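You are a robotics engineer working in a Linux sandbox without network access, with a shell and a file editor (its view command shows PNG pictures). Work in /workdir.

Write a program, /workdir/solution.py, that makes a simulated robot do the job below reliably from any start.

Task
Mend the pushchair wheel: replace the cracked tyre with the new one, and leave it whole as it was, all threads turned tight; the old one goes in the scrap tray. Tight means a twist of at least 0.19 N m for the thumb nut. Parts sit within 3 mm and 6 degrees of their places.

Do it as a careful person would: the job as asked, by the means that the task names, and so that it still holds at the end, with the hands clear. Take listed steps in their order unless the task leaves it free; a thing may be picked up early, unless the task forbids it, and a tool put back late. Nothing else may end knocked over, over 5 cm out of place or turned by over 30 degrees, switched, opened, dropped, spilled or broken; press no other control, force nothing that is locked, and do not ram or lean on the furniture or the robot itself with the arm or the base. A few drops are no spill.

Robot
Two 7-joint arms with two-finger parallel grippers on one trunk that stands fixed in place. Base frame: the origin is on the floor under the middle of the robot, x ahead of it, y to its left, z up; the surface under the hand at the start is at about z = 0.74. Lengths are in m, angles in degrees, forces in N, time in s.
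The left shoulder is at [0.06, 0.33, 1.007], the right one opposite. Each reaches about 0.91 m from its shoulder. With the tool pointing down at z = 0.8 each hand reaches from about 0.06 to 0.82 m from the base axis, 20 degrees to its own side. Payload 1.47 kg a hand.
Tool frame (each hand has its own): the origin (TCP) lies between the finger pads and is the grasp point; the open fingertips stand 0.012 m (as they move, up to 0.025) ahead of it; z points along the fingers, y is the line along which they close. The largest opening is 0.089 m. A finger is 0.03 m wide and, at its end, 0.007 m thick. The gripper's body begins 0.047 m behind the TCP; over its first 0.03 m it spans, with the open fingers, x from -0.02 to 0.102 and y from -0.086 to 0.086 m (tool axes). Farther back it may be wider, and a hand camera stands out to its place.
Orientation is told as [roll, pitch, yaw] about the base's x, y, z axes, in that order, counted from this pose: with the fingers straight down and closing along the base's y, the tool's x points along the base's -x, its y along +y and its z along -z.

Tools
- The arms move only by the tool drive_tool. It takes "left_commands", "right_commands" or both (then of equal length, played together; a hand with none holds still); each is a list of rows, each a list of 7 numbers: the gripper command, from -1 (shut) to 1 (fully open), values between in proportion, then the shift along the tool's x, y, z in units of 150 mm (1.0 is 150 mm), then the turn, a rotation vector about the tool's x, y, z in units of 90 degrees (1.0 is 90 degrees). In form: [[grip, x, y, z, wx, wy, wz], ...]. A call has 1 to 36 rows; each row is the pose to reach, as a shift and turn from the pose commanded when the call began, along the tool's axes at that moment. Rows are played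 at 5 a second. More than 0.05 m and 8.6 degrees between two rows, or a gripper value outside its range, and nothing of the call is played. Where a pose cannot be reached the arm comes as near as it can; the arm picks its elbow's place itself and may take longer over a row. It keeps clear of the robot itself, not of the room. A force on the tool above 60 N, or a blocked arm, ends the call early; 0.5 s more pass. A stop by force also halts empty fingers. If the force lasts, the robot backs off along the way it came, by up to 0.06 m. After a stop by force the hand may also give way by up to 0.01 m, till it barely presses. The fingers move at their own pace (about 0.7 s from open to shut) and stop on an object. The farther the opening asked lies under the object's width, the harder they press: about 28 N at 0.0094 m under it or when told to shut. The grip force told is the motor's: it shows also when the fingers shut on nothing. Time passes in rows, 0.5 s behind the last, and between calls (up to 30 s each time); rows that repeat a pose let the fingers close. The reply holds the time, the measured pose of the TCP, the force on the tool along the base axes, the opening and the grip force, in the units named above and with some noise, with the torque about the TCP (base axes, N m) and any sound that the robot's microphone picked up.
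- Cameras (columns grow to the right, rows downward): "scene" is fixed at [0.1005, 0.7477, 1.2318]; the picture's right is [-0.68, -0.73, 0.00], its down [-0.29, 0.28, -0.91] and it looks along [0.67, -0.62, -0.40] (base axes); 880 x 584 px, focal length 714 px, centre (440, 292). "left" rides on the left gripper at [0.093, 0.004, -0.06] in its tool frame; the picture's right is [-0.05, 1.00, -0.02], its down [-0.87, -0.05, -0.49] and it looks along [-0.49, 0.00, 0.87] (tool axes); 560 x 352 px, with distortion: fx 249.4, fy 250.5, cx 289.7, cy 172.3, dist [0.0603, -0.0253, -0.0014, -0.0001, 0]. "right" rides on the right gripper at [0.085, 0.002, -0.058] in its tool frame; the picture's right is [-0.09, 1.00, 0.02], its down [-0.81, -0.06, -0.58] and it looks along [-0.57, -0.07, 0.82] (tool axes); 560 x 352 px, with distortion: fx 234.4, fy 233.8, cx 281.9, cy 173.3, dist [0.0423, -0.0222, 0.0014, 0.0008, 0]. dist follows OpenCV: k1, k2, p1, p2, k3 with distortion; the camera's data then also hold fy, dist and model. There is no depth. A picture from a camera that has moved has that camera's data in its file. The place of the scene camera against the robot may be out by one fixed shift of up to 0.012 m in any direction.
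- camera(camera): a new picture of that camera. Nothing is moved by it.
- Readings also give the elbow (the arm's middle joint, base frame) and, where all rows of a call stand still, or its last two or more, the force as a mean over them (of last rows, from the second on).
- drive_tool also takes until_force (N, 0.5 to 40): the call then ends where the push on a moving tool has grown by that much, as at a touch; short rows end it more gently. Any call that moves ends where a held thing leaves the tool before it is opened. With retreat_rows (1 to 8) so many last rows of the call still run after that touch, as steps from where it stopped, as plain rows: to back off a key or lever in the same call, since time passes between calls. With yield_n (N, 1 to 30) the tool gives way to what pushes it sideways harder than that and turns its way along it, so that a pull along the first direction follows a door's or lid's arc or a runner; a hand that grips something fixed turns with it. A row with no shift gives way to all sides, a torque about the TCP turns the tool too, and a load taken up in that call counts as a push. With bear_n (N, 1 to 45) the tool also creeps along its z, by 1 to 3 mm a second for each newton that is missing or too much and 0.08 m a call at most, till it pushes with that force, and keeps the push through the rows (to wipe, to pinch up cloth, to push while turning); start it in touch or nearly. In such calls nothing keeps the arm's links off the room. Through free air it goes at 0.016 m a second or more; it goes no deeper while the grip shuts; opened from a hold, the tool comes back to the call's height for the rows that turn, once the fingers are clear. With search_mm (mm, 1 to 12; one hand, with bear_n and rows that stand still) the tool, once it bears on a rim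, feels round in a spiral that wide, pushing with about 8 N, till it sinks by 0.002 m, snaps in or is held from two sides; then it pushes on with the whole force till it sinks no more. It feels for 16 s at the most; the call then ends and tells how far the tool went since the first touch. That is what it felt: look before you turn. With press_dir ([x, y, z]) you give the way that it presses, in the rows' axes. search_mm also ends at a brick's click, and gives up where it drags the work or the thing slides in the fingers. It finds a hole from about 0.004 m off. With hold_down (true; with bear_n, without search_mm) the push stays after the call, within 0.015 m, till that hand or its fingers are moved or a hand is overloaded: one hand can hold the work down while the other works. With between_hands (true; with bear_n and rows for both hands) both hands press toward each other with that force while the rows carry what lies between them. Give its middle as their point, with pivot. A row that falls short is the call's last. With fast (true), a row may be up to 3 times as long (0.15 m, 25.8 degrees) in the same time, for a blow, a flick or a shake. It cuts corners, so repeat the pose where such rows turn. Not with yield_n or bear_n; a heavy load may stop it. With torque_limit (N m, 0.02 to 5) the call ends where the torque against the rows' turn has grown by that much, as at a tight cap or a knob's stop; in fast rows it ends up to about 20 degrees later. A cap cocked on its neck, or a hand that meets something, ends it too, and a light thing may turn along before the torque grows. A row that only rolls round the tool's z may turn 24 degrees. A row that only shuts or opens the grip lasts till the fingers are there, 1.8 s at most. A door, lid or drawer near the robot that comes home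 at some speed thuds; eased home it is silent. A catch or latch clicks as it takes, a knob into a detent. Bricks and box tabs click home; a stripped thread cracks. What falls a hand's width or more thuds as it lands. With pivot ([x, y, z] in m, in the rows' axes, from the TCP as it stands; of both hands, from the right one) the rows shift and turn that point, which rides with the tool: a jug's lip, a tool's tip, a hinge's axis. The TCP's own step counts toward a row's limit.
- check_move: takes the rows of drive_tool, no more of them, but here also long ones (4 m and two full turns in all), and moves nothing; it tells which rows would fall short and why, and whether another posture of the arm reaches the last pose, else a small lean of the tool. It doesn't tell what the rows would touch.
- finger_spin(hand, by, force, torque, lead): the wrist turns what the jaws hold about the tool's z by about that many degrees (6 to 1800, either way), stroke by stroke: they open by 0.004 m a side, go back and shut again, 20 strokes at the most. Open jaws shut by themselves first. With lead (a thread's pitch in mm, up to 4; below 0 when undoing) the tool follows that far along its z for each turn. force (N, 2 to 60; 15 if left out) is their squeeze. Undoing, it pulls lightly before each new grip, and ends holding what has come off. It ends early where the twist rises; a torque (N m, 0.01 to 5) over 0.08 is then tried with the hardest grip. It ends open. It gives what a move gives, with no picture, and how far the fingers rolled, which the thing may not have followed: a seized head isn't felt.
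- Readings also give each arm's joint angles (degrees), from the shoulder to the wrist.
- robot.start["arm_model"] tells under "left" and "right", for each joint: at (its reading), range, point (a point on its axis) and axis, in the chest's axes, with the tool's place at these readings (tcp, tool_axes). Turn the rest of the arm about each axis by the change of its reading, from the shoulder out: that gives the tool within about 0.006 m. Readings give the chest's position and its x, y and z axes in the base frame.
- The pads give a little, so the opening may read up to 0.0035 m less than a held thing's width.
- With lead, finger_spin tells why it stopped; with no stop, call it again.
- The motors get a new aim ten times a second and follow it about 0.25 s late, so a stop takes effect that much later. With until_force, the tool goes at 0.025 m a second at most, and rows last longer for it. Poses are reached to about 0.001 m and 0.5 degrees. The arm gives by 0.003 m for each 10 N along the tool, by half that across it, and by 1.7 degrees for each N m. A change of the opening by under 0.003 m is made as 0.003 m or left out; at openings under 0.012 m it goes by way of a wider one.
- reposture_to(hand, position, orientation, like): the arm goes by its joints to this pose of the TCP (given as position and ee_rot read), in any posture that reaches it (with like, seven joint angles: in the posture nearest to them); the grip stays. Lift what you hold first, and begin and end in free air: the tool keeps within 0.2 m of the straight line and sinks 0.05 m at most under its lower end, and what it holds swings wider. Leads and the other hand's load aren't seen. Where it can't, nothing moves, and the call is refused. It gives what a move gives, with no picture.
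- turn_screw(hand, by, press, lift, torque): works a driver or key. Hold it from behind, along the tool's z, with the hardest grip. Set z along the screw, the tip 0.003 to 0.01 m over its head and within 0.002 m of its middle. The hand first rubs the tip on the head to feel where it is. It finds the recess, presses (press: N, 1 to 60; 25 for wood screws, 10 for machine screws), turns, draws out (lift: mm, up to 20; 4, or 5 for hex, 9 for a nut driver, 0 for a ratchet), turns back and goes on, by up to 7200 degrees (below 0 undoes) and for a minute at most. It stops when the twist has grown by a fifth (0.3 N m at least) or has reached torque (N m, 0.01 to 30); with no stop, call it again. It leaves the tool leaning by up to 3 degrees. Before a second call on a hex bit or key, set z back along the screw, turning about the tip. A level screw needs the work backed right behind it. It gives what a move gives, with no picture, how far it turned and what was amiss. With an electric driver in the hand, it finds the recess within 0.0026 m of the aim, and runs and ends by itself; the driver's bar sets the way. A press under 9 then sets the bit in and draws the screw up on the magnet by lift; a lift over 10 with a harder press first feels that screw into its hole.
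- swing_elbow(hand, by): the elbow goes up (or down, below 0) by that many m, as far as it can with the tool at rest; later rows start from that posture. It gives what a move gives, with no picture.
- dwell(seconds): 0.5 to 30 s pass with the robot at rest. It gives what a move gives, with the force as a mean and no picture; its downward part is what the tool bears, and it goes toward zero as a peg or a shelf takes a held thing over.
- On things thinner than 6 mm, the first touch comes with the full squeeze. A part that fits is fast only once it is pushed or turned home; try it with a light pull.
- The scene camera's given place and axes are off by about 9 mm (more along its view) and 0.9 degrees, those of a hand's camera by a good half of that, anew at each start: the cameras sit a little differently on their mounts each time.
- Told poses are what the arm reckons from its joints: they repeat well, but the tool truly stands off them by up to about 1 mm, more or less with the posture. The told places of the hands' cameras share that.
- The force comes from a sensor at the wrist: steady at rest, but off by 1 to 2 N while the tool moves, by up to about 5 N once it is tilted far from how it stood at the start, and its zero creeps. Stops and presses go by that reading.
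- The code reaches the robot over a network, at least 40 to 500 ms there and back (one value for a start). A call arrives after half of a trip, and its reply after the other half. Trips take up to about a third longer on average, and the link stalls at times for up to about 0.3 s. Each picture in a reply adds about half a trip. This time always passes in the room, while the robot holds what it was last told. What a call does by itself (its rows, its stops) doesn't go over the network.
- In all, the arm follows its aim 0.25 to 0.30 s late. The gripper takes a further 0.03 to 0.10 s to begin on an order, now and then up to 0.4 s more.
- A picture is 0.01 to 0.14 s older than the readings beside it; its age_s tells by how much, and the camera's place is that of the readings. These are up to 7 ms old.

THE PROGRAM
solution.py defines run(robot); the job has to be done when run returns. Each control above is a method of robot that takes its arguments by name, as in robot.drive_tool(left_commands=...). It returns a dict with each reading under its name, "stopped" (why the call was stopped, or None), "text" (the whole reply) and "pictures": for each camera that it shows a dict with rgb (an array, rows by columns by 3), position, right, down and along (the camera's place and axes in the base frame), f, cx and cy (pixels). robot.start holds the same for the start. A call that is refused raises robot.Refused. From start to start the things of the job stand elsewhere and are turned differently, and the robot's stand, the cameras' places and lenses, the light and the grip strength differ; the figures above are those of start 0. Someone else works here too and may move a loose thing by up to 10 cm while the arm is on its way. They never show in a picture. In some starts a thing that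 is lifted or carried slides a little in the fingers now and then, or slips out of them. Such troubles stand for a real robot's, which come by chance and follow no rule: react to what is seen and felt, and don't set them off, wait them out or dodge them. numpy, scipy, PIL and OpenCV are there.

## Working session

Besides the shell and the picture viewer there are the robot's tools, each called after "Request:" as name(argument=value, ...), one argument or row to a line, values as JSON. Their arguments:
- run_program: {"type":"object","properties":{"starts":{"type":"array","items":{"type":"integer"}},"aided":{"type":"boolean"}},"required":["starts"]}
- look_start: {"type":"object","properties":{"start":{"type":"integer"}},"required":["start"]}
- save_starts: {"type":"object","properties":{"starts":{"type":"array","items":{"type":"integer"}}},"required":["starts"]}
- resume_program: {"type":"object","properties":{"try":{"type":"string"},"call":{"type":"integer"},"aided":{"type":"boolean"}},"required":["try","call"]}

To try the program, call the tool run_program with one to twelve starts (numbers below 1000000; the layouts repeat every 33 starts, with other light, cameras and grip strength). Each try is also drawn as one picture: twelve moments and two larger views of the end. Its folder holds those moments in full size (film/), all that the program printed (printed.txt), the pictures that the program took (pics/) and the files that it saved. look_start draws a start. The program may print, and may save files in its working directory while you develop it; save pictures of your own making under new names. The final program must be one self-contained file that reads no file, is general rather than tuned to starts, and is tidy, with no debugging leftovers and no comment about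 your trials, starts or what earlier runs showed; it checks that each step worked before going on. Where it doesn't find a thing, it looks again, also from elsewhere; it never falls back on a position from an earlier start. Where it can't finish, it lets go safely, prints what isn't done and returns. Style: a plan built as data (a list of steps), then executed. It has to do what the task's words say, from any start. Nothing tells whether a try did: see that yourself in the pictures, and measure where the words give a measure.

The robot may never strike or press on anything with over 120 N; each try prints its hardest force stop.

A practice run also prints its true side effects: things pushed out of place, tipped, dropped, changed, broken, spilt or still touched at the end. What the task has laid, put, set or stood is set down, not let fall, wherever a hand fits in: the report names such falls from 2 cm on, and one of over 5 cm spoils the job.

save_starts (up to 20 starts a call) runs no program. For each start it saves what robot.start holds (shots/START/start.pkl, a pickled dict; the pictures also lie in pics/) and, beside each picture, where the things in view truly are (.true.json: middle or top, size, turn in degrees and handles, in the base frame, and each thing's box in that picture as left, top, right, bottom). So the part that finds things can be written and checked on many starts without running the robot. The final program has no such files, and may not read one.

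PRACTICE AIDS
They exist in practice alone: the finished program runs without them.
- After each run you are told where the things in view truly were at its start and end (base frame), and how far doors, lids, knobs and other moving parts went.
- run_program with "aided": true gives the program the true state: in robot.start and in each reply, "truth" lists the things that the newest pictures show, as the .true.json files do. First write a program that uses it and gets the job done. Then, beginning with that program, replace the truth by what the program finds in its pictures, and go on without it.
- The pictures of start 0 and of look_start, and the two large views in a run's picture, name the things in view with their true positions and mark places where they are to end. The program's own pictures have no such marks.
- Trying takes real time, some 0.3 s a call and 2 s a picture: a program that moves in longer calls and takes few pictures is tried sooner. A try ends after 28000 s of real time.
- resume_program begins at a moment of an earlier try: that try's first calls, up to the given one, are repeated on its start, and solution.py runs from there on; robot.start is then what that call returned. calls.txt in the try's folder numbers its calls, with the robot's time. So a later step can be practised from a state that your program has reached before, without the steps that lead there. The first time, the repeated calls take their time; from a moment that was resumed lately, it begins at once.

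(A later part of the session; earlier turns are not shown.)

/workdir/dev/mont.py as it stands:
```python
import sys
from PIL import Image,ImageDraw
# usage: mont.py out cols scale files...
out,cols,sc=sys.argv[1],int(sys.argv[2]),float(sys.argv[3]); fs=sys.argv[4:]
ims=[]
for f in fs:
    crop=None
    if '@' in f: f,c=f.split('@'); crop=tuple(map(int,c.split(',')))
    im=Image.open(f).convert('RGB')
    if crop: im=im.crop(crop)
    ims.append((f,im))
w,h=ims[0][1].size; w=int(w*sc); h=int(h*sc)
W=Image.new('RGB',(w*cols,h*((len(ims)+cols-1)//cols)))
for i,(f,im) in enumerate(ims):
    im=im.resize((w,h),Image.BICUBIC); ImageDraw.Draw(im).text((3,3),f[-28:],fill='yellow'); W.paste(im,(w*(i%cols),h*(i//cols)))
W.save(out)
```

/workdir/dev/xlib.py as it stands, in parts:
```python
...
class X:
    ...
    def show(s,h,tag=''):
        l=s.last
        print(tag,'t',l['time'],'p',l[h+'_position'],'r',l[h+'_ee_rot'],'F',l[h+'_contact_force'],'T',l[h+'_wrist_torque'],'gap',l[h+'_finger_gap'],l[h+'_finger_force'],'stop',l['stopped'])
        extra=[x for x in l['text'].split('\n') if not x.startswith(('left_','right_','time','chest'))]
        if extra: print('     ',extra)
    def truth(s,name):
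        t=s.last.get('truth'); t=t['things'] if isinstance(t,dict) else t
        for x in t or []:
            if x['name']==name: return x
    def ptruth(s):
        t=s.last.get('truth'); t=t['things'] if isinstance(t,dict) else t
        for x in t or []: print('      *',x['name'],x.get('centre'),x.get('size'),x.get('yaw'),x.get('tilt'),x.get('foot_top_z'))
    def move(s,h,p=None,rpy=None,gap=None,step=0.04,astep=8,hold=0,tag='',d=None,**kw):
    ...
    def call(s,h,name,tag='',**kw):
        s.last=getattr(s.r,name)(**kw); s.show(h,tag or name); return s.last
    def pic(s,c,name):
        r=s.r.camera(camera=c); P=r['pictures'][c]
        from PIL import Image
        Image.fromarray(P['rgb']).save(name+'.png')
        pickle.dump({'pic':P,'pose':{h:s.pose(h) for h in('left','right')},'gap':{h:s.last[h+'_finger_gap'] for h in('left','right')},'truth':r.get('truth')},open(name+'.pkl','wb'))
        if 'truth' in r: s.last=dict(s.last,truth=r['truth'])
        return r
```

View /tmp/m.png

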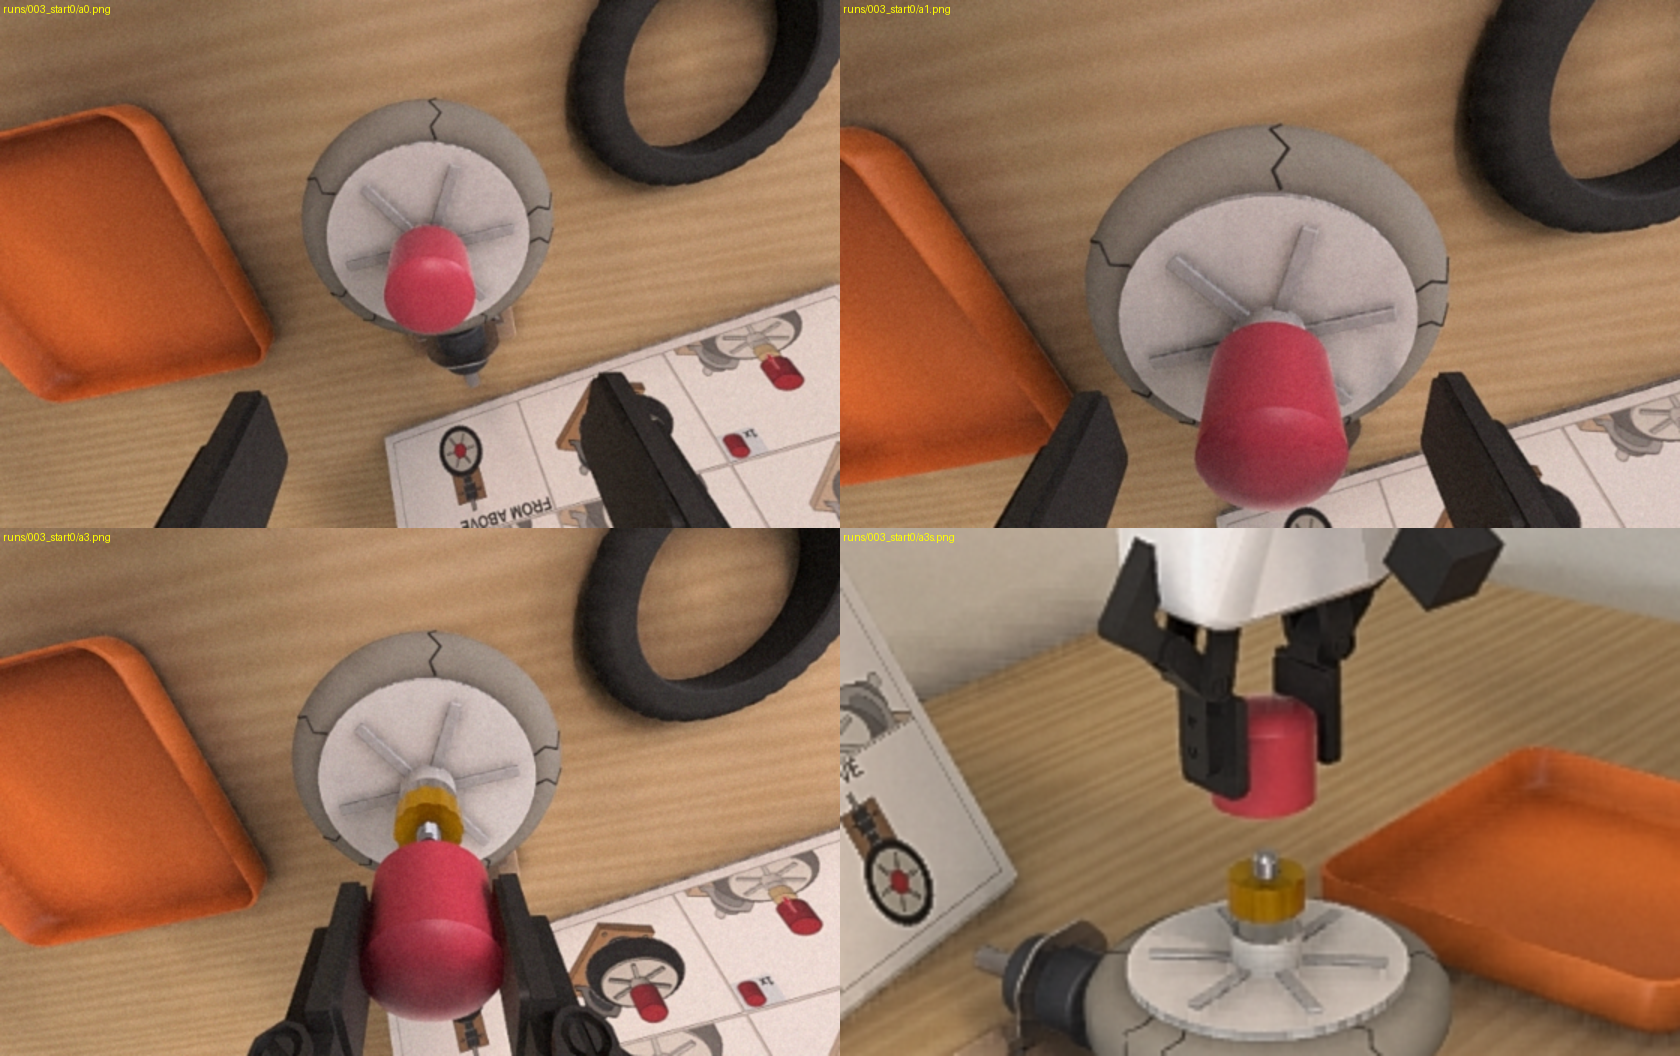

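```bash
cd /workdir/dev; sed -i "s/if not x.startswith(('left_','right_','time','chest'))/if not x.startswith(('left_','right_','time','chest')) and 'joints allow' not in x/" xlib.py
cat > e2.py <<'E'
def run(robot):
    x=X(robot,{'left':-1.,'right':1.}); h='left'
    import pickle
    c=np.array([0.648,0.2644]); z0=0.740
    x.move(h,[0.47,0.16,z0+0.19],[0,0,0])
    x.move(h,[0.47,0.16,z0+0.04],[0,0,0])
    x.move(h,[0.47,0.16,z0+0.02],step=0.002,until_force=2,tag='set')
    x.move(h,gap=0.06,tag='open')
    x.move(h,[0.47,0.16,z0+0.2],[0,0,0])
    x.move(h,[*c,z0+0.2],[0,0,0])
    x.pic(h,'b0')
    x.move(h,[*c,z0+0.13],[0,0,0],gap=0.05)
    x.pic(h,'b1')
    for k in range(8):
        r=x.call(h,'finger_spin',hand=h,by=-360,force=30,lead=-1.5)
        print(r['left_joint angles'])
        x.pic('scene','b2_%d'%k); t=x.truth('thumb nut'); print(t, x.truth('outer rim')['yaw'], x.truth('axle spacer'))
        if r['left_finger_force']>5: break
E
cat xlib.py e2.py > ../solution.py
```

```text
(no output)
```

Request:
resume_program(
  try="003_start0",
  call=33,
  aided=true,
)

```text
start 0: the program ran to its end; ended at 286 s after 23 calls; force stops 0; side effects: wr nut is still touched; picture: runs/004_start0/film.png
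truly, at the start (base frame, m): new tyre middle [0.57, 0.428, 0.755], turned 1.0 degrees; outer rim middle [0.648, 0.264, 0.816], turned -79.0 degrees; hub cap middle [0.648, 0.264, 0.853], turned -79.0 degrees; cracked tyre middle [0.648, 0.264, 0.799], turned -79.0 degrees; scrap top [0.689, 0.015, 0.744], turned -80.0 degrees; scrap tray middle [0.689, 0.015, 0.754], turned -80.0 degrees
truly, at the end (base frame, m): new tyre middle [0.57, 0.428, 0.755], turned 1.0 degrees; outer rim middle [0.648, 0.264, 0.816], turned -79.0 degrees; axle spacer middle [0.648, 0.264, 0.837], turned -79.0 degrees; thumb nut middle [0.648, 0.264, 0.864], turned 113.0 degrees; hub cap middle [0.47, 0.159, 0.759], turned -76.0 degrees; cracked tyre middle [0.648, 0.264, 0.799], turned -79.0 degrees; scrap top [0.689, 0.015, 0.744], turned -80.0 degrees; scrap tray middle [0.689, 0.015, 0.754], turned -80.0 degrees; wheel leaflet middle [0.908, 0.437, 0.873], turned -67.0 degrees
d: -360.0', 'strokes: 3']
[-120.8, -67.2, 94.7, 89.8, 66.9, 85.2, 151.3]
{'name': 'thumb nut', 'centre': [0.648, 0.264, 0.854], 'size': [0.03, 0.03, 0.014], 'yaw': -75.0, 'tilt': 0, 'foot_top_z': [0.847, 0.861]} -79.0 {'name': 'axle spacer', 'centre': [0.648, 0.264, 0.837], 'size': [0.022, 0.022, 0.01], 'yaw': -79.0, 'tilt': 0, 'foot_top_z': [0.832, 0.842]}
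finger_spin t 199.2 p [0.6479, 0.2645, 0.8768] r [0.3, 0.0, 0.3] F [-0.2, 0.1, 0.3] T [-0.02, -0.03, 0.0] gap 0.0444 0.0 stop None
      ['fingers rolled: -360.0', 'strokes: 3']
[-121.1, -67.2, 94.6, 89.2, 66.8, 86.0, 151.7]
{'name': 'thumb nut', 'centre': [0.648, 0.264, 0.855], 'size': [0.03, 0.03, 0.014], 'yaw': -67.0, 'tilt': 0, 'foot_top_z': [0.848, 0.862]} -79.0 {'name': 'axle spacer', 'centre': [0.648, 0.264, 0.837], 'size': [0.022, 0.022, 0.01], 'yaw': -79.0, 'tilt': 0, 'foot_top_z': [0.832, 0.842]}
finger_spin t 233.0 p [0.6474, 0.2646, 0.8781] r [-0.2, 0.2, 0.6] F [0.2, 0.1, 0.1] T [-0.01, 0.02, 0.0] gap 0.0425 0.2 stop None
      ['fingers rolled: -360.0', 'strokes: 3']
[-121.4, -67.1, 94.4, 89.1, 67.1, 86.6, 151.7]
{'name': 'thumb nut', 'centre': [0.648, 0.264, 0.857], 'size': [0.03, 0.03, 0.014], 'yaw': -67.0, 'tilt': 0, 'foot_top_z': [0.85, 0.864]} -79.0 {'name': 'axle spacer', 'centre': [0.648, 0.264, 0.837], 'size': [0.022, 0.022, 0.01], 'yaw': -79.0, 'tilt': 0, 'foot_top_z': [0.832, 0.842]}
finger_spin t 267.2 p [0.6478, 0.2646, 0.8803] r [0.0, -0.1, 0.4] F [0.5, 0.3, 0.7] T [-0.04, 0.07, 0.0] gap 0.0425 0.1 stop None
      ['fingers rolled: -360.0', 'strokes: 3']
[-121.2, -67.1, 94.1, 89.1, 67.0, 86.5, 151.7]
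{'name': 'thumb nut', 'centre': [0.648, 0.264, 0.858], 'size': [0.03, 0.03, 0.014], 'yaw': -67.0, 'tilt': 0, 'foot_top_z': [0.851, 0.865]} -79.0 {'name': 'axle spacer', 'centre': [0.648, 0.264, 0.837], 'size': [0.022, 0.022, 0.01], 'yaw': -79.0, 'tilt': 0, 'foot_top_z': [0.832, 0.842]}
finger_spin t 285.2 p [0.6483, 0.2639, 0.8866] r [0.0, 0.0, 0.2] F [0.3, 0.1, -0.6] T [0.0, 0.05, 0.0] gap 0.0276 27.8 stop it has come off its thread and is still held
      ['fingers rolled: -180.0', 'strokes: 2', 'stopped: it has come off its thread and is still held']
[-121.3, -66.6, 93.8, 88.6, 66.5, 87.1, 151.7]
{'name': 'thumb nut', 'centre': [0.648, 0.264, 0.864], 'size': [0.03, 0.03, 0.014], 'yaw': 113.0, 'tilt': 0, 'foot_top_z': [0.857, 0.871]} -79.0 {'name': 'axle spacer', 'centre': [0.648, 0.264, 0.837], 'size': [0.022, 0.022, 0.01], 'yaw': -79.0, 'tilt': 0, 'foot_top_z': [0.832, 0.842]}
```

```bash
cd /workdir; r=runs/004_start0; head -24 $r/printed.txt | cut -c1-230; tail -6 $r/calls.txt | cut -c1-200;  python3 dev/mont.py /tmp/m.png 2 1.5 $r/b0.png $r/b1.png $r/b2_0.png@270,200,550,376 $r/b2_6.png@270,200,550,376
```

```text
 t 52.9 p [0.4695, 0.1605, 0.9292] r [-0.1, -0.4, -0.3] F [0.2, -0.5, 0.0] T [0.07, 0.03, 0.0] gap 0.0391 28.2 stop None
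 t 54.4 p [0.4691, 0.1605, 0.7801] r [-0.1, 0.0, 0.2] F [0.0, -0.2, -0.2] T [0.02, 0.01, -0.01] gap 0.0391 27.8 stop None
set t 56.0 p [0.47, 0.1597, 0.7749] r [0.0, 0.0, 0.2] F [0.1, -0.2, 0.5] T [0.06, 0.03, 0.0] gap 0.0391 27.9 stop stopped in row 5 (left hand): the force on the tool changed by as much as was asked; the commanded pose now lies on 
      ["stopped in row 5 (left hand): the force on the tool changed by as much as was asked; the commanded pose now lies on the row's line, as far along as the tool got"]
open t 57.1 p [0.47, 0.1597, 0.7749] r [0.0, 0.0, 0.2] F [0.1, -0.3, 0.3] T [0.04, 0.02, 0.0] gap 0.06 0.0 stop None
 t 59.0 p [0.47, 0.1602, 0.9399] r [0.0, 0.0, 0.2] F [0.2, 0.0, 0.1] T [0.0, 0.02, 0.0] gap 0.06 0.1 stop None
 t 60.9 p [0.6495, 0.2624, 0.9395] r [0.0, 0.3, -0.3] F [0.1, -0.2, -0.1] T [0.02, -0.01, 0.0] gap 0.06 0.1 stop None
 t 62.4 p [0.6475, 0.2654, 0.8699] r [0.0, 0.2, -0.2] F [0.1, -0.2, 0.4] T [0.03, 0.02, 0.01] gap 0.0504 0.0 stop None
finger_spin t 96.2 p [0.6478, 0.2645, 0.8722] r [-0.3, -0.1, -0.2] F [0.1, -0.1, 0.4] T [0.02, 0.02, 0.0] gap 0.0444 0.0 stop None
      ['fingers rolled: -360.0', 'strokes: 3']
[-121.6, -63.3, 98.9, 90.1, 63.3, 82.1, 152.0]
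{'name': 'thumb nut', 'centre': [0.648, 0.264, 0.851], 'size': [0.03, 0.03, 0.014], 'yaw': -78.0, 'tilt': 0, 'foot_top_z': [0.844, 0.858]} -79.0 {'name': 'axle spacer', 'centre': [0.648, 0.264, 0.837], 'size': [0.022, 0.022, 0.01]
finger_spin t 130.3 p [0.648, 0.2645, 0.873] r [0.0, -0.3, -0.3] F [0.2, 0.0, 0.3] T [-0.01, 0.03, -0.01] gap 0.0444 0.1 stop None
      ['fingers rolled: -360.0', 'strokes: 3']
[-121.1, -66.3, 95.8, 90.0, 66.3, 84.4, 151.0]
{'name': 'thumb nut', 'centre': [0.648, 0.264, 0.852], 'size': [0.03, 0.03, 0.014], 'yaw': -77.0, 'tilt': 0, 'foot_top_z': [0.845, 0.859]} -79.0 {'name': 'axle spacer', 'centre': [0.648, 0.264, 0.837], 'size': [0.022, 0.022, 0.01]
finger_spin t 164.9 p [0.6483, 0.2642, 0.8749] r [0.5, -0.4, 0.0] F [0.1, -0.2, 0.1] T [0.03, 0.0, 0.0] gap 0.0444 0.2 stop None
      ['fingers rolled: -360.0', 'strokes: 3']
[-120.8, -67.2, 94.7, 89.8, 66.9, 85.2, 151.3]
{'name': 'thumb nut', 'centre': [0.648, 0.264, 0.854], 'size': [0.03, 0.03, 0.014], 'yaw': -75.0, 'tilt': 0, 'foot_top_z': [0.847, 0.861]} -79.0 {'name': 'axle spacer', 'centre': [0.648, 0.264, 0.837], 'size': [0.022, 0.022, 0.01]
finger_spin t 199.2 p [0.6479, 0.2645, 0.8768] r [0.3, 0.0, 0.3] F [-0.2, 0.1, 0.3] T [-0.02, -0.03, 0.0] gap 0.0444 0.0 stop None
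      ['fingers rolled: -360.0', 'strokes: 3']
[-121.1, -67.2, 94.6, 89.2, 66.8, 86.0, 151.7]
{'name': 'thumb nut', 'centre': [0.648, 0.264, 0.855], 'size': [0.03, 0.03, 0.014], 'yaw': -67.0, 'tilt': 0, 'foot_top_z': [0.848, 0.862]} -79.0 {'name': 'axle spacer', 'centre': [0.648, 0.264, 0.837], 'size': [0.022, 0.022, 0.01]
51 233.0 s finger_spin
52 233.2 s camera
53 267.2 s finger_spin
54 267.4 s camera
55 285.2 s finger_spin
56 285.3 s camera
```

View /tmp/m.png

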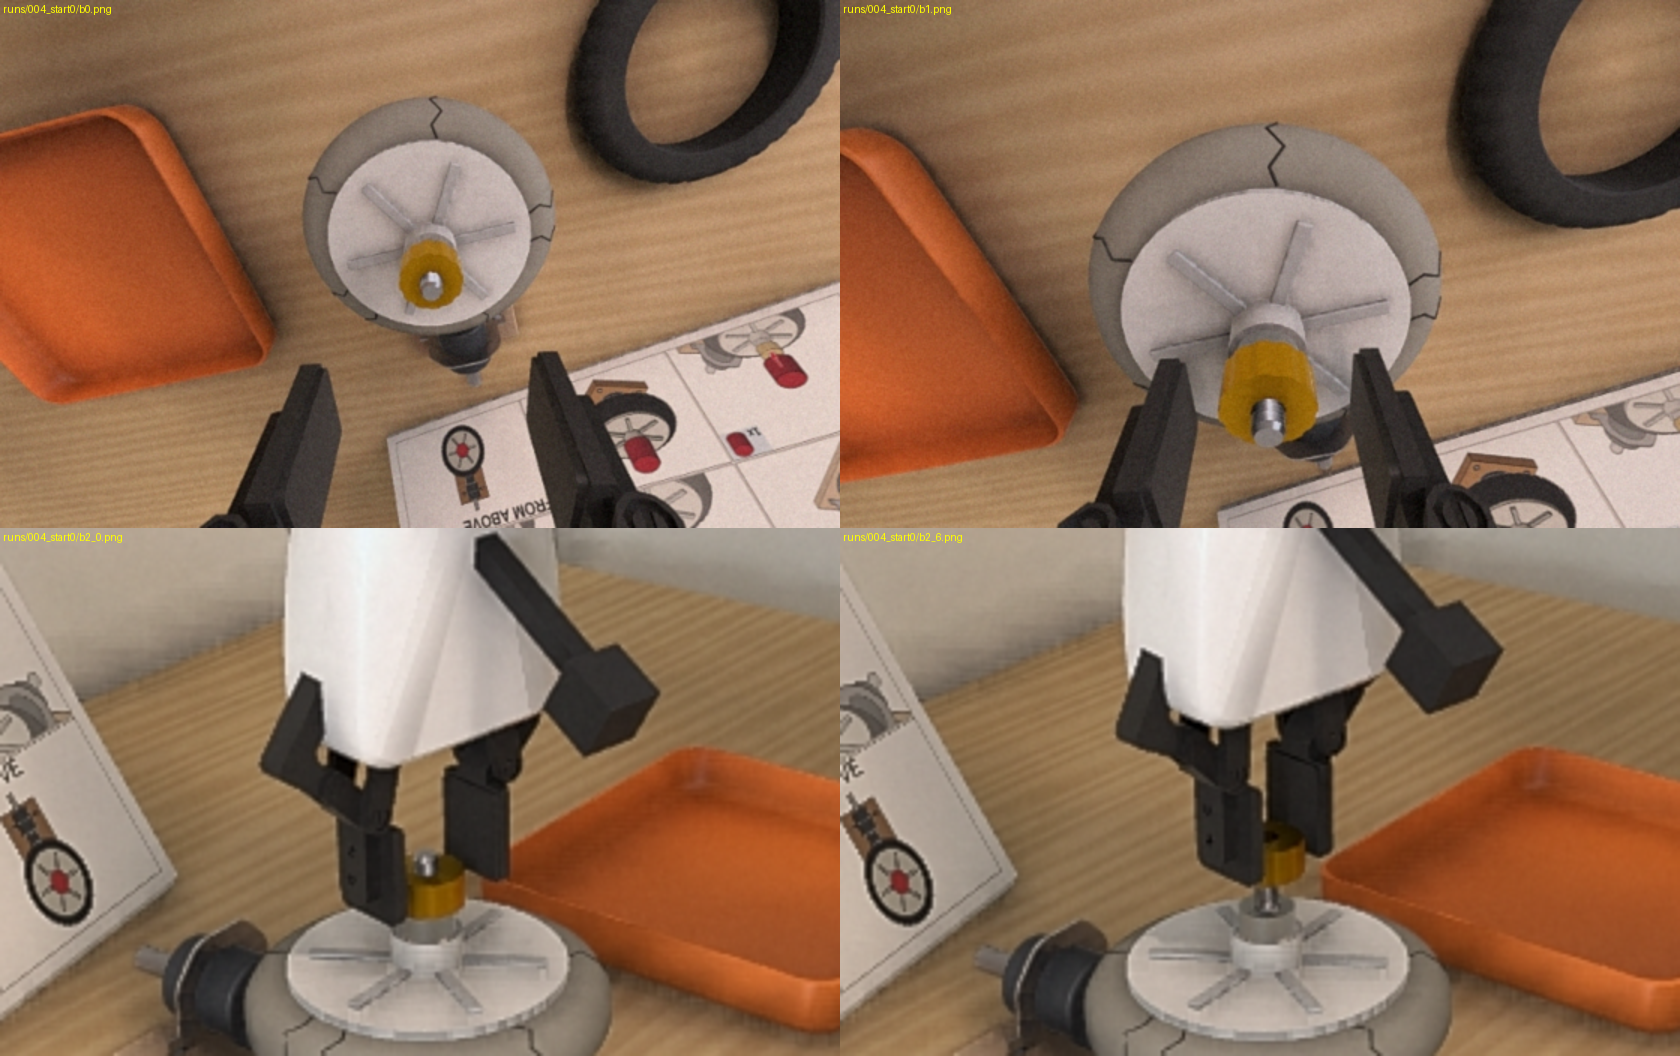

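```bash
cd /workdir/dev; sed -i "s/'stop',l\['stopped'\])/'stop',(l['stopped'] or '')[:70])/; s/ and 'joints allow' not in x/ and 'joints allow' not in x and not x.startswith('stopped')/" xlib.py
cat > e3.py <<'E'
def run(robot):
    x=X(robot,{'left':-1.,'right':1.}); h='left'
    c=np.array([0.648,0.2644]); z0=0.740
    def park(xy,zt,gap):
        x.move(h,[*c,z0+0.19],[0,0,0],step=0.01,tag='lift')
        x.pic(h,'c_%d'%x.n); x.n+=1
        x.move(h,[*xy,z0+0.19],[0,0,0])
        x.move(h,[*xy,zt+0.008],[0,0,0])
        x.move(h,[*xy,zt-0.01],step=0.002,until_force=2,tag='set')
        x.move(h,gap=gap,tag='open')
        x.pic(h,'c_%d'%x.n); x.n+=1
        x.move(h,[*xy,z0+0.2],[0,0,0])
        x.pic(h,'c_%d'%x.n); x.n+=1
        x.move(h,[*c,z0+0.2],[0,0,0])
        x.pic(h,'c_%d'%x.n); x.n+=1
    park([0.47,0.24],z0+0.029,0.045)
    x.move(h,[*c,z0+0.094+0.0255],[0,0,0],gap=0.04)
    x.move(h,gap=0.0,tag='shut spacer')
    park([0.47,0.32],z0+0.0275,0.04)
    x.move(h,[*c,z0+0.083+0.0255],[0,0,0],gap=0.04)
    x.move(h,gap=0.0,tag='shut rim')
    for k in range(4):
        x.move(h,d=[0,0,0.003],hold=2,tag='pull')
    x.pic('scene','c_s0')
    x.move(h,[*c,z0+0.19],[0,0,0],step=0.01,tag='lift')
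    x.pic('scene','c_s1'); x.ptruth()
    park([0.36,0.24],z0+0.049,0.045)
    x.pic('scene','c_s2'); x.ptruth()
E
cat xlib.py e3.py > ../solution.py
```

```text
(no output)
```

Request:
resume_program(
  try="004_start0",
  call=55,
  aided=true,
)

```text
start 0: the program ran to its end; ended at 355 s after 45 calls; force stops 0; side effects: none; picture: runs/005_start0/film.png
truly, at the start (base frame, m): new tyre middle [0.57, 0.428, 0.755], turned 1.0 degrees; outer rim middle [0.648, 0.264, 0.816], turned -79.0 degrees; hub cap middle [0.648, 0.264, 0.853], turned -79.0 degrees; cracked tyre middle [0.648, 0.264, 0.799], turned -79.0 degrees; scrap top [0.689, 0.015, 0.744], turned -80.0 degrees; scrap tray middle [0.689, 0.015, 0.754], turned -80.0 degrees
truly, at the end (base frame, m): inner rim middle [0.648, 0.265, 0.789], turned -79.0 degrees; new tyre middle [0.57, 0.428, 0.755], turned 1.0 degrees; outer rim middle [0.36, 0.24, 0.756], turned -78.0 degrees; axle spacer middle [0.47, 0.321, 0.745], turned -77.0 degrees; thumb nut middle [0.47, 0.239, 0.747], turned 112.0 degrees; hub cap middle [0.47, 0.16, 0.759], turned -79.0 degrees; cracked tyre middle [0.648, 0.265, 0.799], turned -79.0 degrees; scrap top [0.689, 0.015, 0.744], turned -80.0 degrees; scrap tray middle [0.689, 0.015, 0.754], turned -80.0 degrees; wheel leaflet middle [0.908, 0.437, 0.873], turned -67.0 degrees
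] gap 0.0271 28.2 stop 
      * inner rim [0.648, 0.265, 0.789] [0.11, 0.11, 0.018] -79.0 0 [0.78, 0.798]
      * new tyre [0.57, 0.428, 0.755] [0.144, 0.144, 0.03] 1.0 0 [0.74, 0.77]
      * outer rim [0.648, 0.265, 0.898] [0.11, 0.11, 0.032] -78.0 0 [0.882, 0.914]
      * axle spacer [0.47, 0.321, 0.745] [0.022, 0.022, 0.01] -77.0 0 [0.74, 0.75]
      * thumb nut [0.47, 0.239, 0.747] [0.03, 0.03, 0.014] 112.0 0 [0.74, 0.754]
      * hub cap [0.47, 0.16, 0.759] [0.04, 0.04, 0.036] -79.0 0 [0.74, 0.777]
      * cracked tyre [0.648, 0.265, 0.799] [0.144, 0.144, 0.03] -79.0 0 [0.784, 0.814]
      * scrap None [0.194, 0.194] -80.0 None None
      * scrap tray [0.689, 0.015, 0.754] [0.2, 0.2, 0.028] -80.0 0 [0.74, 0.768]
      * wheel leaflet [0.908, 0.437, 0.873] [0.42, 0.193, 0.265] -67.0 0 [0.74, 1.006]
lift t 342.9 p [0.6482, 0.2641, 0.9303] r [-0.3, 0.3, 0.5] F [0.3, 0.2, -0.4] T [-0.03, 0.04, 0.01] gap 0.0271 28.2 stop 
 t 345.6 p [0.3597, 0.2415, 0.9282] r [-0.2, -0.3, 0.0] F [0.5, 0.1, -0.2] T [-0.01, 0.09, 0.0] gap 0.0271 27.9 stop 
 t 347.1 p [0.3598, 0.2398, 0.7967] r [0.3, 0.1, -0.1] F [0.2, 0.2, -0.3] T [-0.03, 0.04, 0.01] gap 0.0271 28.0 stop 
set t 349.0 p [0.3602, 0.2398, 0.7884] r [0.2, 0.1, -0.1] F [0.8, 0.3, 0.7] T [-0.07, 0.1, 0.01] gap 0.0271 28.0 stop stopped in row 6 (left hand): the force on the tool changed by as much
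open t 350.1 p [0.3602, 0.2398, 0.7884] r [0.2, 0.1, -0.1] F [0.7, 0.3, 0.5] T [-0.04, 0.12, 0.0] gap 0.0444 0.0 stop 
 t 352.0 p [0.3592, 0.2411, 0.9407] r [0.2, 0.0, 0.0] F [0.2, 0.2, 0.5] T [-0.03, 0.03, 0.0] gap 0.0444 0.1 stop 
 t 354.7 p [0.6488, 0.2625, 0.9398] r [-0.1, -0.1, -0.2] F [0.0, -0.3, 0.3] T [0.02, 0.01, -0.01] gap 0.0444 0.0 stop 
      * inner rim [0.648, 0.265, 0.789] [0.11, 0.11, 0.018] -79.0 0 [0.78, 0.798]
      * new tyre [0.57, 0.428, 0.755] [0.144, 0.144, 0.03] 1.0 0 [0.74, 0.77]
      * outer rim [0.36, 0.24, 0.756] [0.11, 0.11, 0.032] -78.0 0 [0.74, 0.772]
      * axle spacer [0.47, 0.321, 0.745] [0.022, 0.022, 0.01] -77.0 0 [0.74, 0.75]
      * thumb nut [0.47, 0.239, 0.747] [0.03, 0.03, 0.014] 112.0 0 [0.74, 0.754]
      * hub cap [0.47, 0.16, 0.759] [0.04, 0.04, 0.036] -79.0 0 [0.74, 0.777]
      * cracked tyre [0.648, 0.265, 0.799] [0.144, 0.144, 0.03] -79.0 0 [0.784, 0.814]
      * scrap None [0.194, 0.194] -80.0 None None
      * scrap tray [0.689, 0.015, 0.754] [0.2, 0.2, 0.028] -80.0 0 [0.74, 0.768]
      * wheel leaflet [0.908, 0.437, 0.873] [0.42, 0.193, 0.265] -67.0 0 [0.74, 1.006]
```

```bash
cd /workdir; r=runs/005_start0; head -26 $r/printed.txt | cut -c1-150|grep -v "^ t"; tail -4 $r/calls.txt | cut -c1-200;  python3 dev/mont.py /tmp/m.png 3 1.1 $r/c_0.png $r/c_2.png $r/c_3.png $r/c_4.png $r/c_6.png $r/c_7.png $r/c_8.png $r/c_10.png $r/c_11.png $r/c_s1.png@270,200,550,376 $r/c_s2.png@270,200,550,376 $r/c_s2.png@500,380,880,584
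```

```text
lift t 302.9 p [0.6476, 0.2645, 0.9301] r [0.3, 0.1, 0.0] F [0.3, 0.3, -1.0] T [-0.04, 0.06, 0.0] gap 0.0276 28.0 stop 
set t 308.9 p [0.4705, 0.2393, 0.7666] r [-0.1, -0.1, 0.0] F [0.2, 0.1, 1.0] T [-0.02, 0.07, -0.01] gap 0.0276 28.1 stop stopped in row 8 (left hand):
open t 310.0 p [0.4705, 0.2393, 0.7666] r [-0.1, -0.1, 0.0] F [0.3, 0.3, 0.4] T [-0.06, 0.06, 0.0] gap 0.0451 0.0 stop 
shut spacer t 317.1 p [0.6479, 0.2648, 0.8597] r [0.1, -0.1, 0.0] F [0.4, -1.4, 0.5] T [-0.13, 0.03, 0.0] gap 0.0216 28.0 stop 
lift t 319.4 p [0.648, 0.2657, 0.9308] r [0.2, -0.1, 0.0] F [0.5, 0.3, 0.3] T [-0.03, 0.07, 0.0] gap 0.0216 28.1 stop 
set t 324.8 p [0.4706, 0.3207, 0.7677] r [0.1, 0.2, 0.4] F [0.4, 0.4, 0.7] T [-0.05, 0.06, 0.0] gap 0.0216 27.6 stop stopped in row 6 (left hand): the
open t 325.9 p [0.4706, 0.3208, 0.7677] r [0.1, 0.2, 0.4] F [0.2, 0.1, 0.7] T [-0.02, 0.04, 0.0] gap 0.0396 0.2 stop 
shut rim t 333.4 p [0.6474, 0.2644, 0.8486] r [0.0, 0.0, -0.1] F [0.4, 0.4, 0.7] T [-0.06, 0.08, 0.0] gap 0.0271 27.9 stop 
pull t 334.7 p [0.6475, 0.2643, 0.8514] r [0.1, 0.0, -0.1] F [0.3, 0.2, -0.4] T [-0.02, 0.05, 0.0] gap 0.0271 27.8 stop 
pull t 336.2 p [0.6473, 0.2642, 0.8545] r [0.1, 0.0, 0.0] F [0.2, 0.4, -0.3] T [-0.07, 0.03, 0.0] gap 0.0271 28.4 stop 
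pull t 337.5 p [0.6476, 0.2641, 0.8579] r [0.1, 0.0, -0.1] F [0.4, 0.2, -0.5] T [-0.03, 0.07, 0.0] gap 0.0271 27.9 stop 
pull t 338.8 p [0.6475, 0.2641, 0.8606] r [0.1, 0.0, -0.1] F [0.5, 0.1, -0.3] T [-0.02, 0.08, 0.0] gap 0.0271 28.0 stop 
lift t 341.5 p [0.648, 0.2652, 0.93] r [0.1, 0.0, -0.1] F [0.4, 0.4, -0.5] T [-0.06, 0.06, 0.0] gap 0.0271 28.2 stop 
      * inner rim [0.648, 0.265, 0.789] [0.11, 0.11, 0.018] -79.0 0 [0.78, 0.798]
      * new tyre [0.57, 0.428, 0.755] [0.144, 0.144, 0.03] 1.0 0 [0.74, 0.77]
      * outer rim [0.648, 0.265, 0.898] [0.11, 0.11, 0.032] -78.0 0 [0.882, 0.914]
97 352.2 s camera
98 354.7 s drive_tool
99 354.9 s camera
100 355.2 s camera
```

View /tmp/m.png

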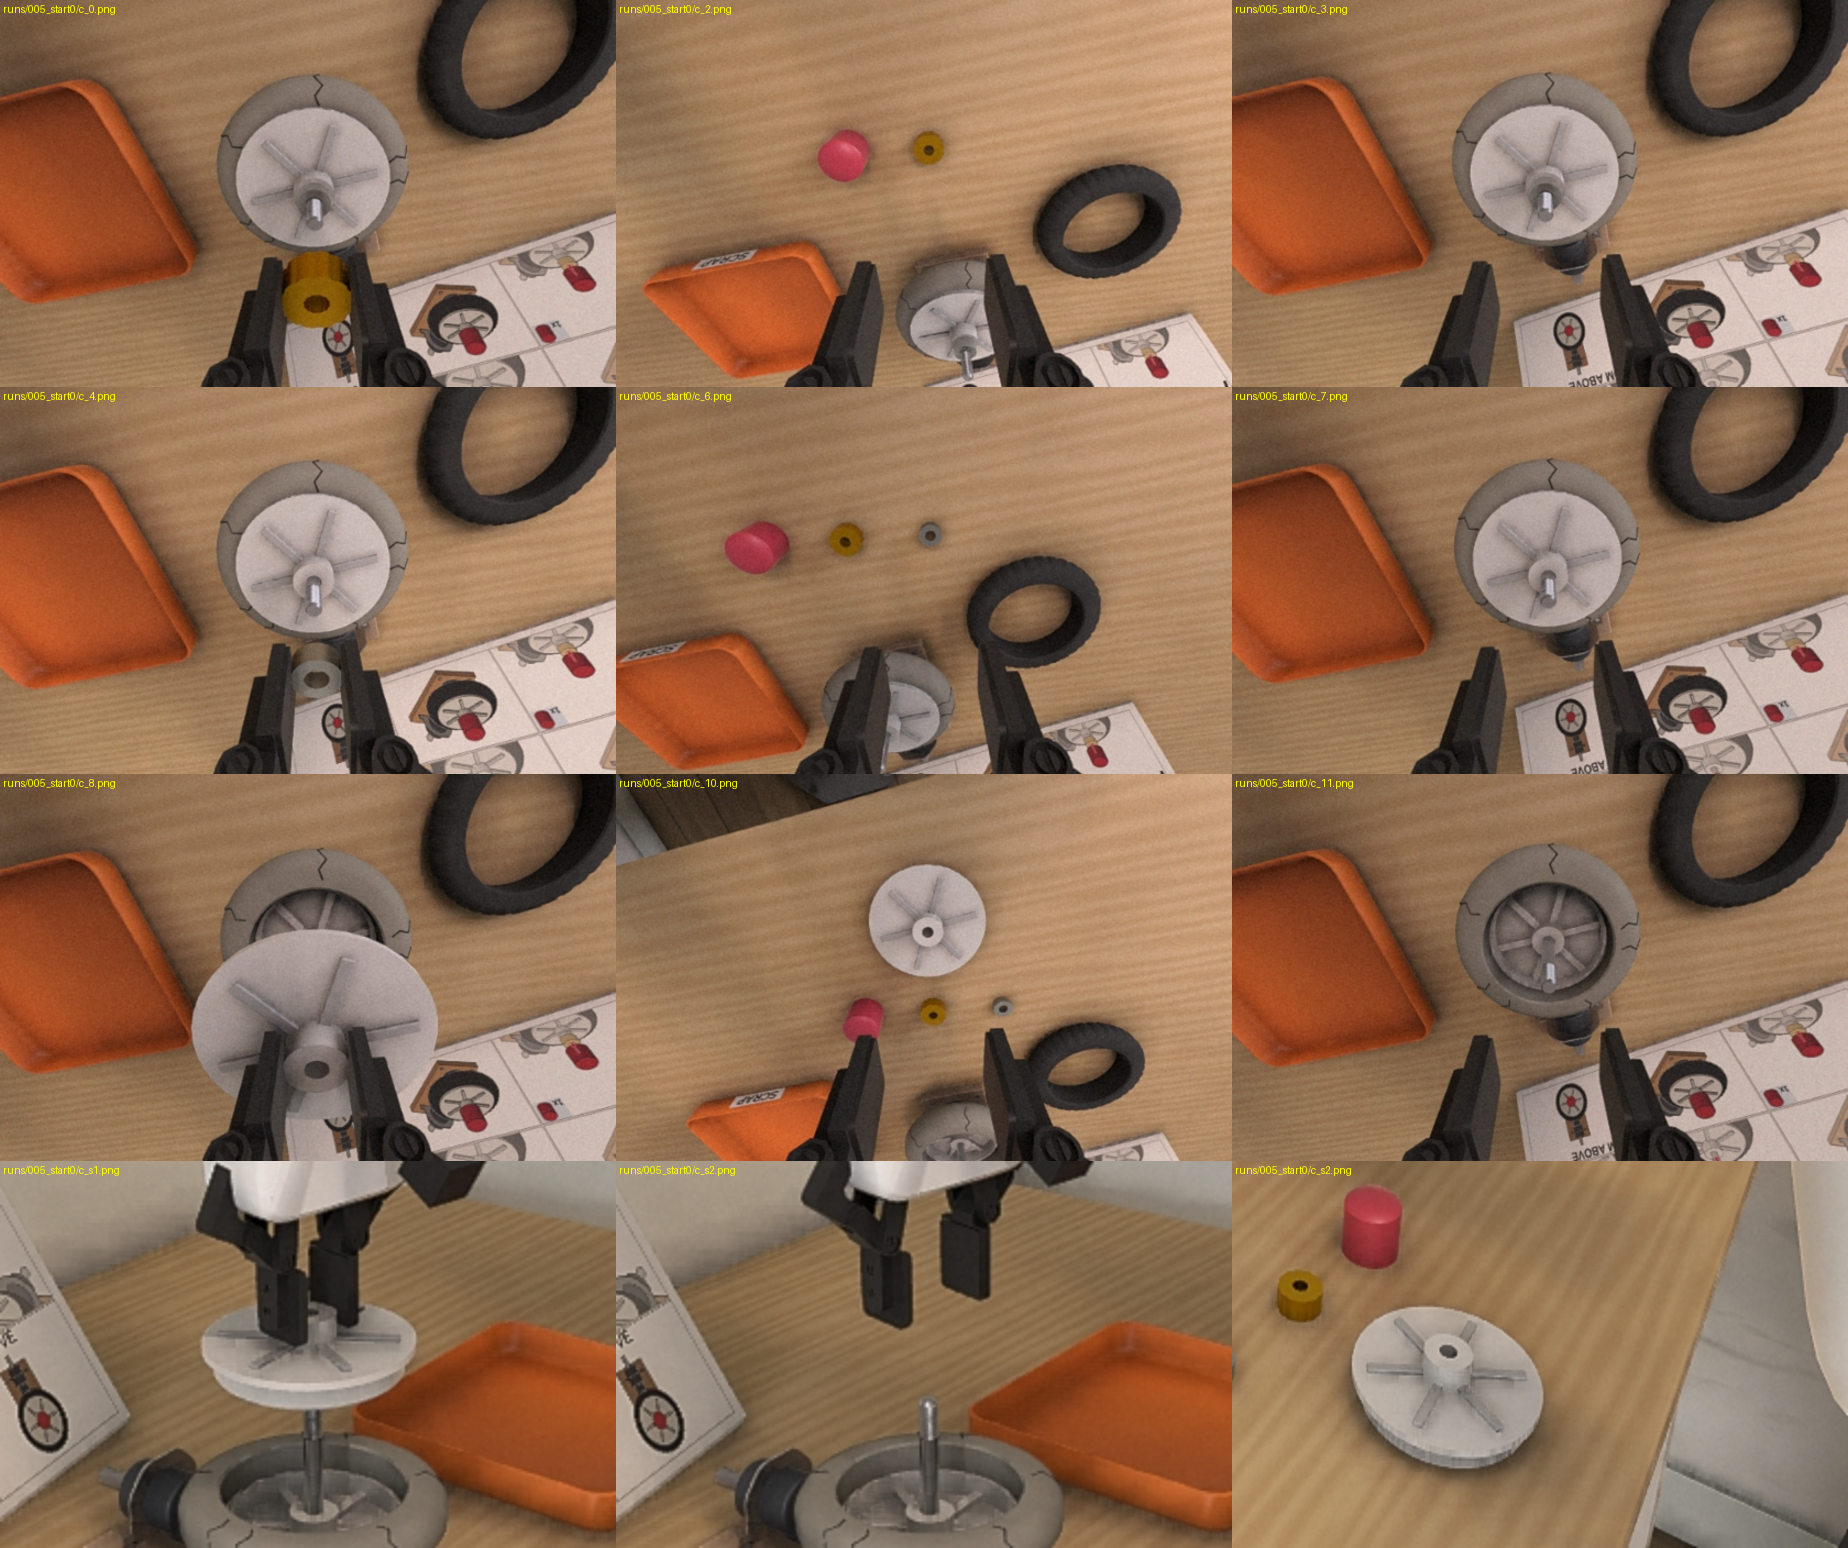

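```bash
cd /workdir/dev; 
cat > e4.py <<'E'
def run(robot):
    x=X(robot,{'left':0.,'right':1.}); h='left'
    c=np.array([0.648,0.2644]); z0=0.740
    Y=[0,0,-90]; o=np.array([-0.061,0])
    x.move(h,[*(c+o),z0+0.17],Y,gap=0.04)
    x.pic(h,'d0')
    x.move(h,[*(c+o),z0+0.11],Y)
    x.move(h,[*(c+o),z0+0.07],Y,step=0.003,until_force=3,tag='probe')
    x.pic('scene','d1'); 
    x.move(h,[*(c+o),z0+0.0605+0.0255],Y)
    x.move(h,gap=0.0,tag='shut tyre')
    x.pic(h,'d2'); x.pic('scene','d3'); 
    for k in range(5):
        x.move(h,d=[0,0,0.003],hold=2,tag='pull')
    x.move(h,[*(c+o),z0+0.19],Y,step=0.01,tag='lift')
    x.pic(h,'d4'); x.pic('scene','d5'); print(x.truth('cracked tyre'), x.truth('inner rim'))
    t=np.array([0.689,0.015])
    x.move(h,[*(t+o),z0+0.19],Y)
    x.move(h,[*(t+o),z0+0.06],Y)
    x.move(h,[*(t+o),z0+0.03],Y,step=0.002,until_force=2,tag='set')
    x.move(h,gap=0.036)
    x.move(h,[*(t+o),z0+0.19],Y)
    x.pic(h,'d6')
    n=np.array([0.570,0.428])
    x.move(h,[*(n+o),z0+0.19],Y,gap=0.05)
    x.pic(h,'d7')
    x.move(h,[*(n+o),z0+0.0165+0.0255],Y)
    x.move(h,gap=0.0,tag='shut tyre')
    x.move(h,[*(n+o),z0+0.19],Y)
    x.pic(h,'d8')
    x.move(h,[*(c+o),z0+0.19],Y)
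    x.pic('scene','d9'); print(x.truth('new tyre'))
    x.move(h,[*(c+o),z0+0.11],Y)
    x.move(h,[*(c+o),z0+0.08],Y,step=0.002,until_force=4,tag='set')
    x.pic('scene','d10'); print(x.truth('new tyre'))
    x.move(h,gap=0.036)
    x.move(h,[*(c+o),z0+0.19],Y)
    x.pic('scene','d11'); print(x.truth('new tyre'))
E
cat xlib.py e4.py > ../solution.py
```

```text
(no output)
```

Request:
resume_program(
  try="005_start0",
  call=98,
  aided=true,
)

```text
start 0: the program crashed; ended at 381 s after 20 calls; force stops 0; side effects: wr tyre old is still touched; picture: runs/006_start0/film.png
truly, at the start (base frame, m): new tyre middle [0.57, 0.428, 0.755], turned 1.0 degrees; outer rim middle [0.648, 0.264, 0.816], turned -79.0 degrees; hub cap middle [0.648, 0.264, 0.853], turned -79.0 degrees; cracked tyre middle [0.648, 0.264, 0.799], turned -79.0 degrees; scrap top [0.689, 0.015, 0.744], turned -80.0 degrees; scrap tray middle [0.689, 0.015, 0.754], turned -80.0 degrees
truly, at the end (base frame, m): inner rim middle [0.648, 0.264, 0.789], turned -79.0 degrees; new tyre middle [0.57, 0.428, 0.755], turned 1.0 degrees; outer rim middle [0.361, 0.241, 0.756], turned -70.0 degrees; axle spacer middle [0.36, 0.241, 0.777], turned -70.0 degrees; thumb nut middle [0.472, 0.323, 0.747], turned 115.0 degrees; hub cap middle [0.47, 0.16, 0.759], turned -79.0 degrees; cracked tyre middle [0.684, 0.039, 0.903], turned -79.0 degrees; scrap top [0.689, 0.015, 0.744], turned -80.0 degrees; scrap tray middle [0.689, 0.015, 0.754], turned -80.0 degrees

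shut tyre t 365.2 p [0.5874, 0.2648, 0.8276] r [0.0, 0.4, -90.2] F [2.9, 0.3, 2.8] T [-0.01, -0.12, 0.0] gap 0.0228 27.5 stop 
pull t 367.5 p [0.5869, 0.2645, 0.8282] r [-0.4, 0.4, -90.2] F [1.9, 0.2, -1.6] T [0.0, 0.07, 0.01] gap 0.0228 27.8 stop 
pull t 368.8 p [0.5874, 0.2645, 0.8311] r [-0.6, 0.3, -90.2] F [3.8, 0.0, -3.8] T [0.03, 0.17, 0.01] gap 0.0228 28.0 stop 
pull t 370.1 p [0.5872, 0.2644, 0.8344] r [-0.6, 0.4, -90.2] F [1.0, 0.2, -2.5] T [0.0, 0.23, 0.01] gap 0.0228 27.8 stop 
pull t 371.4 p [0.5871, 0.2646, 0.8378] r [-0.6, 0.4, -90.2] F [0.7, 0.1, -1.9] T [0.01, 0.16, 0.0] gap 0.0228 27.8 stop 
pull t 372.7 p [0.5871, 0.2647, 0.84] r [-0.6, 0.4, -90.2] F [1.4, -0.2, -2.5] T [0.03, 0.2, 0.0] gap 0.0228 28.0 stop 
lift t 375.4 p [0.5859, 0.2642, 0.9311] r [0.1, -0.2, -90.2] F [0.6, 0.0, -2.2] T [0.0, 0.23, -0.01] gap 0.0228 27.7 stop 
{'name': 'cracked tyre', 'centre': [0.645, 0.264, 0.903], 'size': [0.144, 0.144, 0.03], 'yaw': -79.0, 'tilt': 1, 'foot_top_z': [0.887, 0.919]} {'name': 'inner rim', 'centre': [0.648, 0.264, 0.789], 'size': [0.11, 0.11, 0.018], 'yaw': -79.0, 'tilt': 0, 'foot_top_z': [0.78, 0.798]}
 t 379.6 p [0.6246, 0.0394, 0.9306] r [0.5, -0.2, -90.0] F [0.4, -0.1, -2.3] T [0.01, 0.2, -0.01] gap 0.0228 27.5 stop 
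      ['left hand out of reach, approached as far as the arm can: row 7 (row 7: the arm would meet the other arm; short by 0.024 m and 0.0 degrees)']
 t 380.5 p [0.6245, 0.0395, 0.9304] r [0.5, -0.2, -90.1] F [0.0, -0.1, -1.7] T [0.01, 0.15, 0.0] gap 0.0228 27.8 stop 
      ['left hand out of reach, approached as far as the arm can: row 1 (row 1: the arm would meet the other arm; short by 0.033 m and 0.0 degrees)']
Traceback (most recent call last):
  File "solution.py", line 63, in run
    x.move(h,[*(t+o),z0+0.03],Y,step=0.002,until_force=2,tag='set')
    ~~~~~~^^^^^^^^^^^^^^^^^^^^^^^^^^^^^^^^^^^^^^^^^^^^^^^^^^^^^^^^^
  File "solution.py", line 33, in move
    s.last=s.r.drive_tool(**{h+'_commands':rows},**kw)
           ~~~~~~~~~~~~~~^^^^^^^^^^^^^^^^^^^^^^^^^^^^^
Refused: the rows must be a list of 1 to 36 entries
```

```bash
cd /workdir; r=runs/006_start0; head -8 $r/printed.txt | cut -c1-250; ls $r/film; sed -n '52,60p' $r/calls.txt; python3 dev/mont.py /tmp/m.png 3 1.1 $r/d0.png $r/d2.png $r/d4.png $r/d1.png@270,160,620,380 $r/d3.png@270,160,620,380 $r/d5.png@270,100,620,320
```

```text
 t 358.1 p [0.5871, 0.265, 0.9103] r [0.0, -0.3, -90.3] F [0.3, -0.1, 0.4] T [0.01, 0.06, 0.0] gap 0.0396 0.1 stop 
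 t 359.6 p [0.5868, 0.2647, 0.8501] r [0.0, 0.1, -89.7] F [0.5, 0.2, 0.7] T [-0.03, 0.08, 0.0] gap 0.0396 0.1 stop 
probe t 362.2 p [0.5868, 0.2644, 0.8276] r [0.3, 0.0, -89.8] F [0.2, -0.2, 0.7] T [0.02, 0.05, 0.0] gap 0.0396 0.1 stop stopped in row 10 (left hand): the force on the tool changed by as muc
 t 363.7 p [0.5871, 0.2648, 0.8278] r [0.3, 0.4, -90.2] F [-1.7, 0.1, 3.5] T [0.01, -0.2, 0.01] gap 0.0391 0.0 stop 
shut tyre t 365.2 p [0.5874, 0.2648, 0.8276] r [0.0, 0.4, -90.2] F [2.9, 0.3, 2.8] T [-0.01, -0.12, 0.0] gap 0.0228 27.5 stop 
pull t 367.5 p [0.5869, 0.2645, 0.8282] r [-0.4, 0.4, -90.2] F [1.9, 0.2, -1.6] T [0.0, 0.07, 0.01] gap 0.0228 27.8 stop 
pull t 368.8 p [0.5874, 0.2645, 0.8311] r [-0.6, 0.3, -90.2] F [3.8, 0.0, -3.8] T [0.03, 0.17, 0.01] gap 0.0228 28.0 stop 
pull t 370.1 p [0.5872, 0.2644, 0.8344] r [-0.6, 0.4, -90.2] F [1.0, 0.2, -2.5] T [0.0, 0.23, 0.01] gap 0.0228 27.8 stop 
00_283s.png
01_301s.png
02_301s.png
03_317s.png
04_335s.png
05_355s.png
06_355s.png
07_362s.png
08_366s.png
09_376s.png
10_376s.png
11_381s.png
52 248.6 s camera
53 283.0 s finger_spin
54 283.1 s camera
55 301.0 s finger_spin
56 302.7 s drive_tool
57 302.9 s camera
58 305.0 s drive_tool
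59 306.5 s drive_tool
60 308.9 s drive_tool
```

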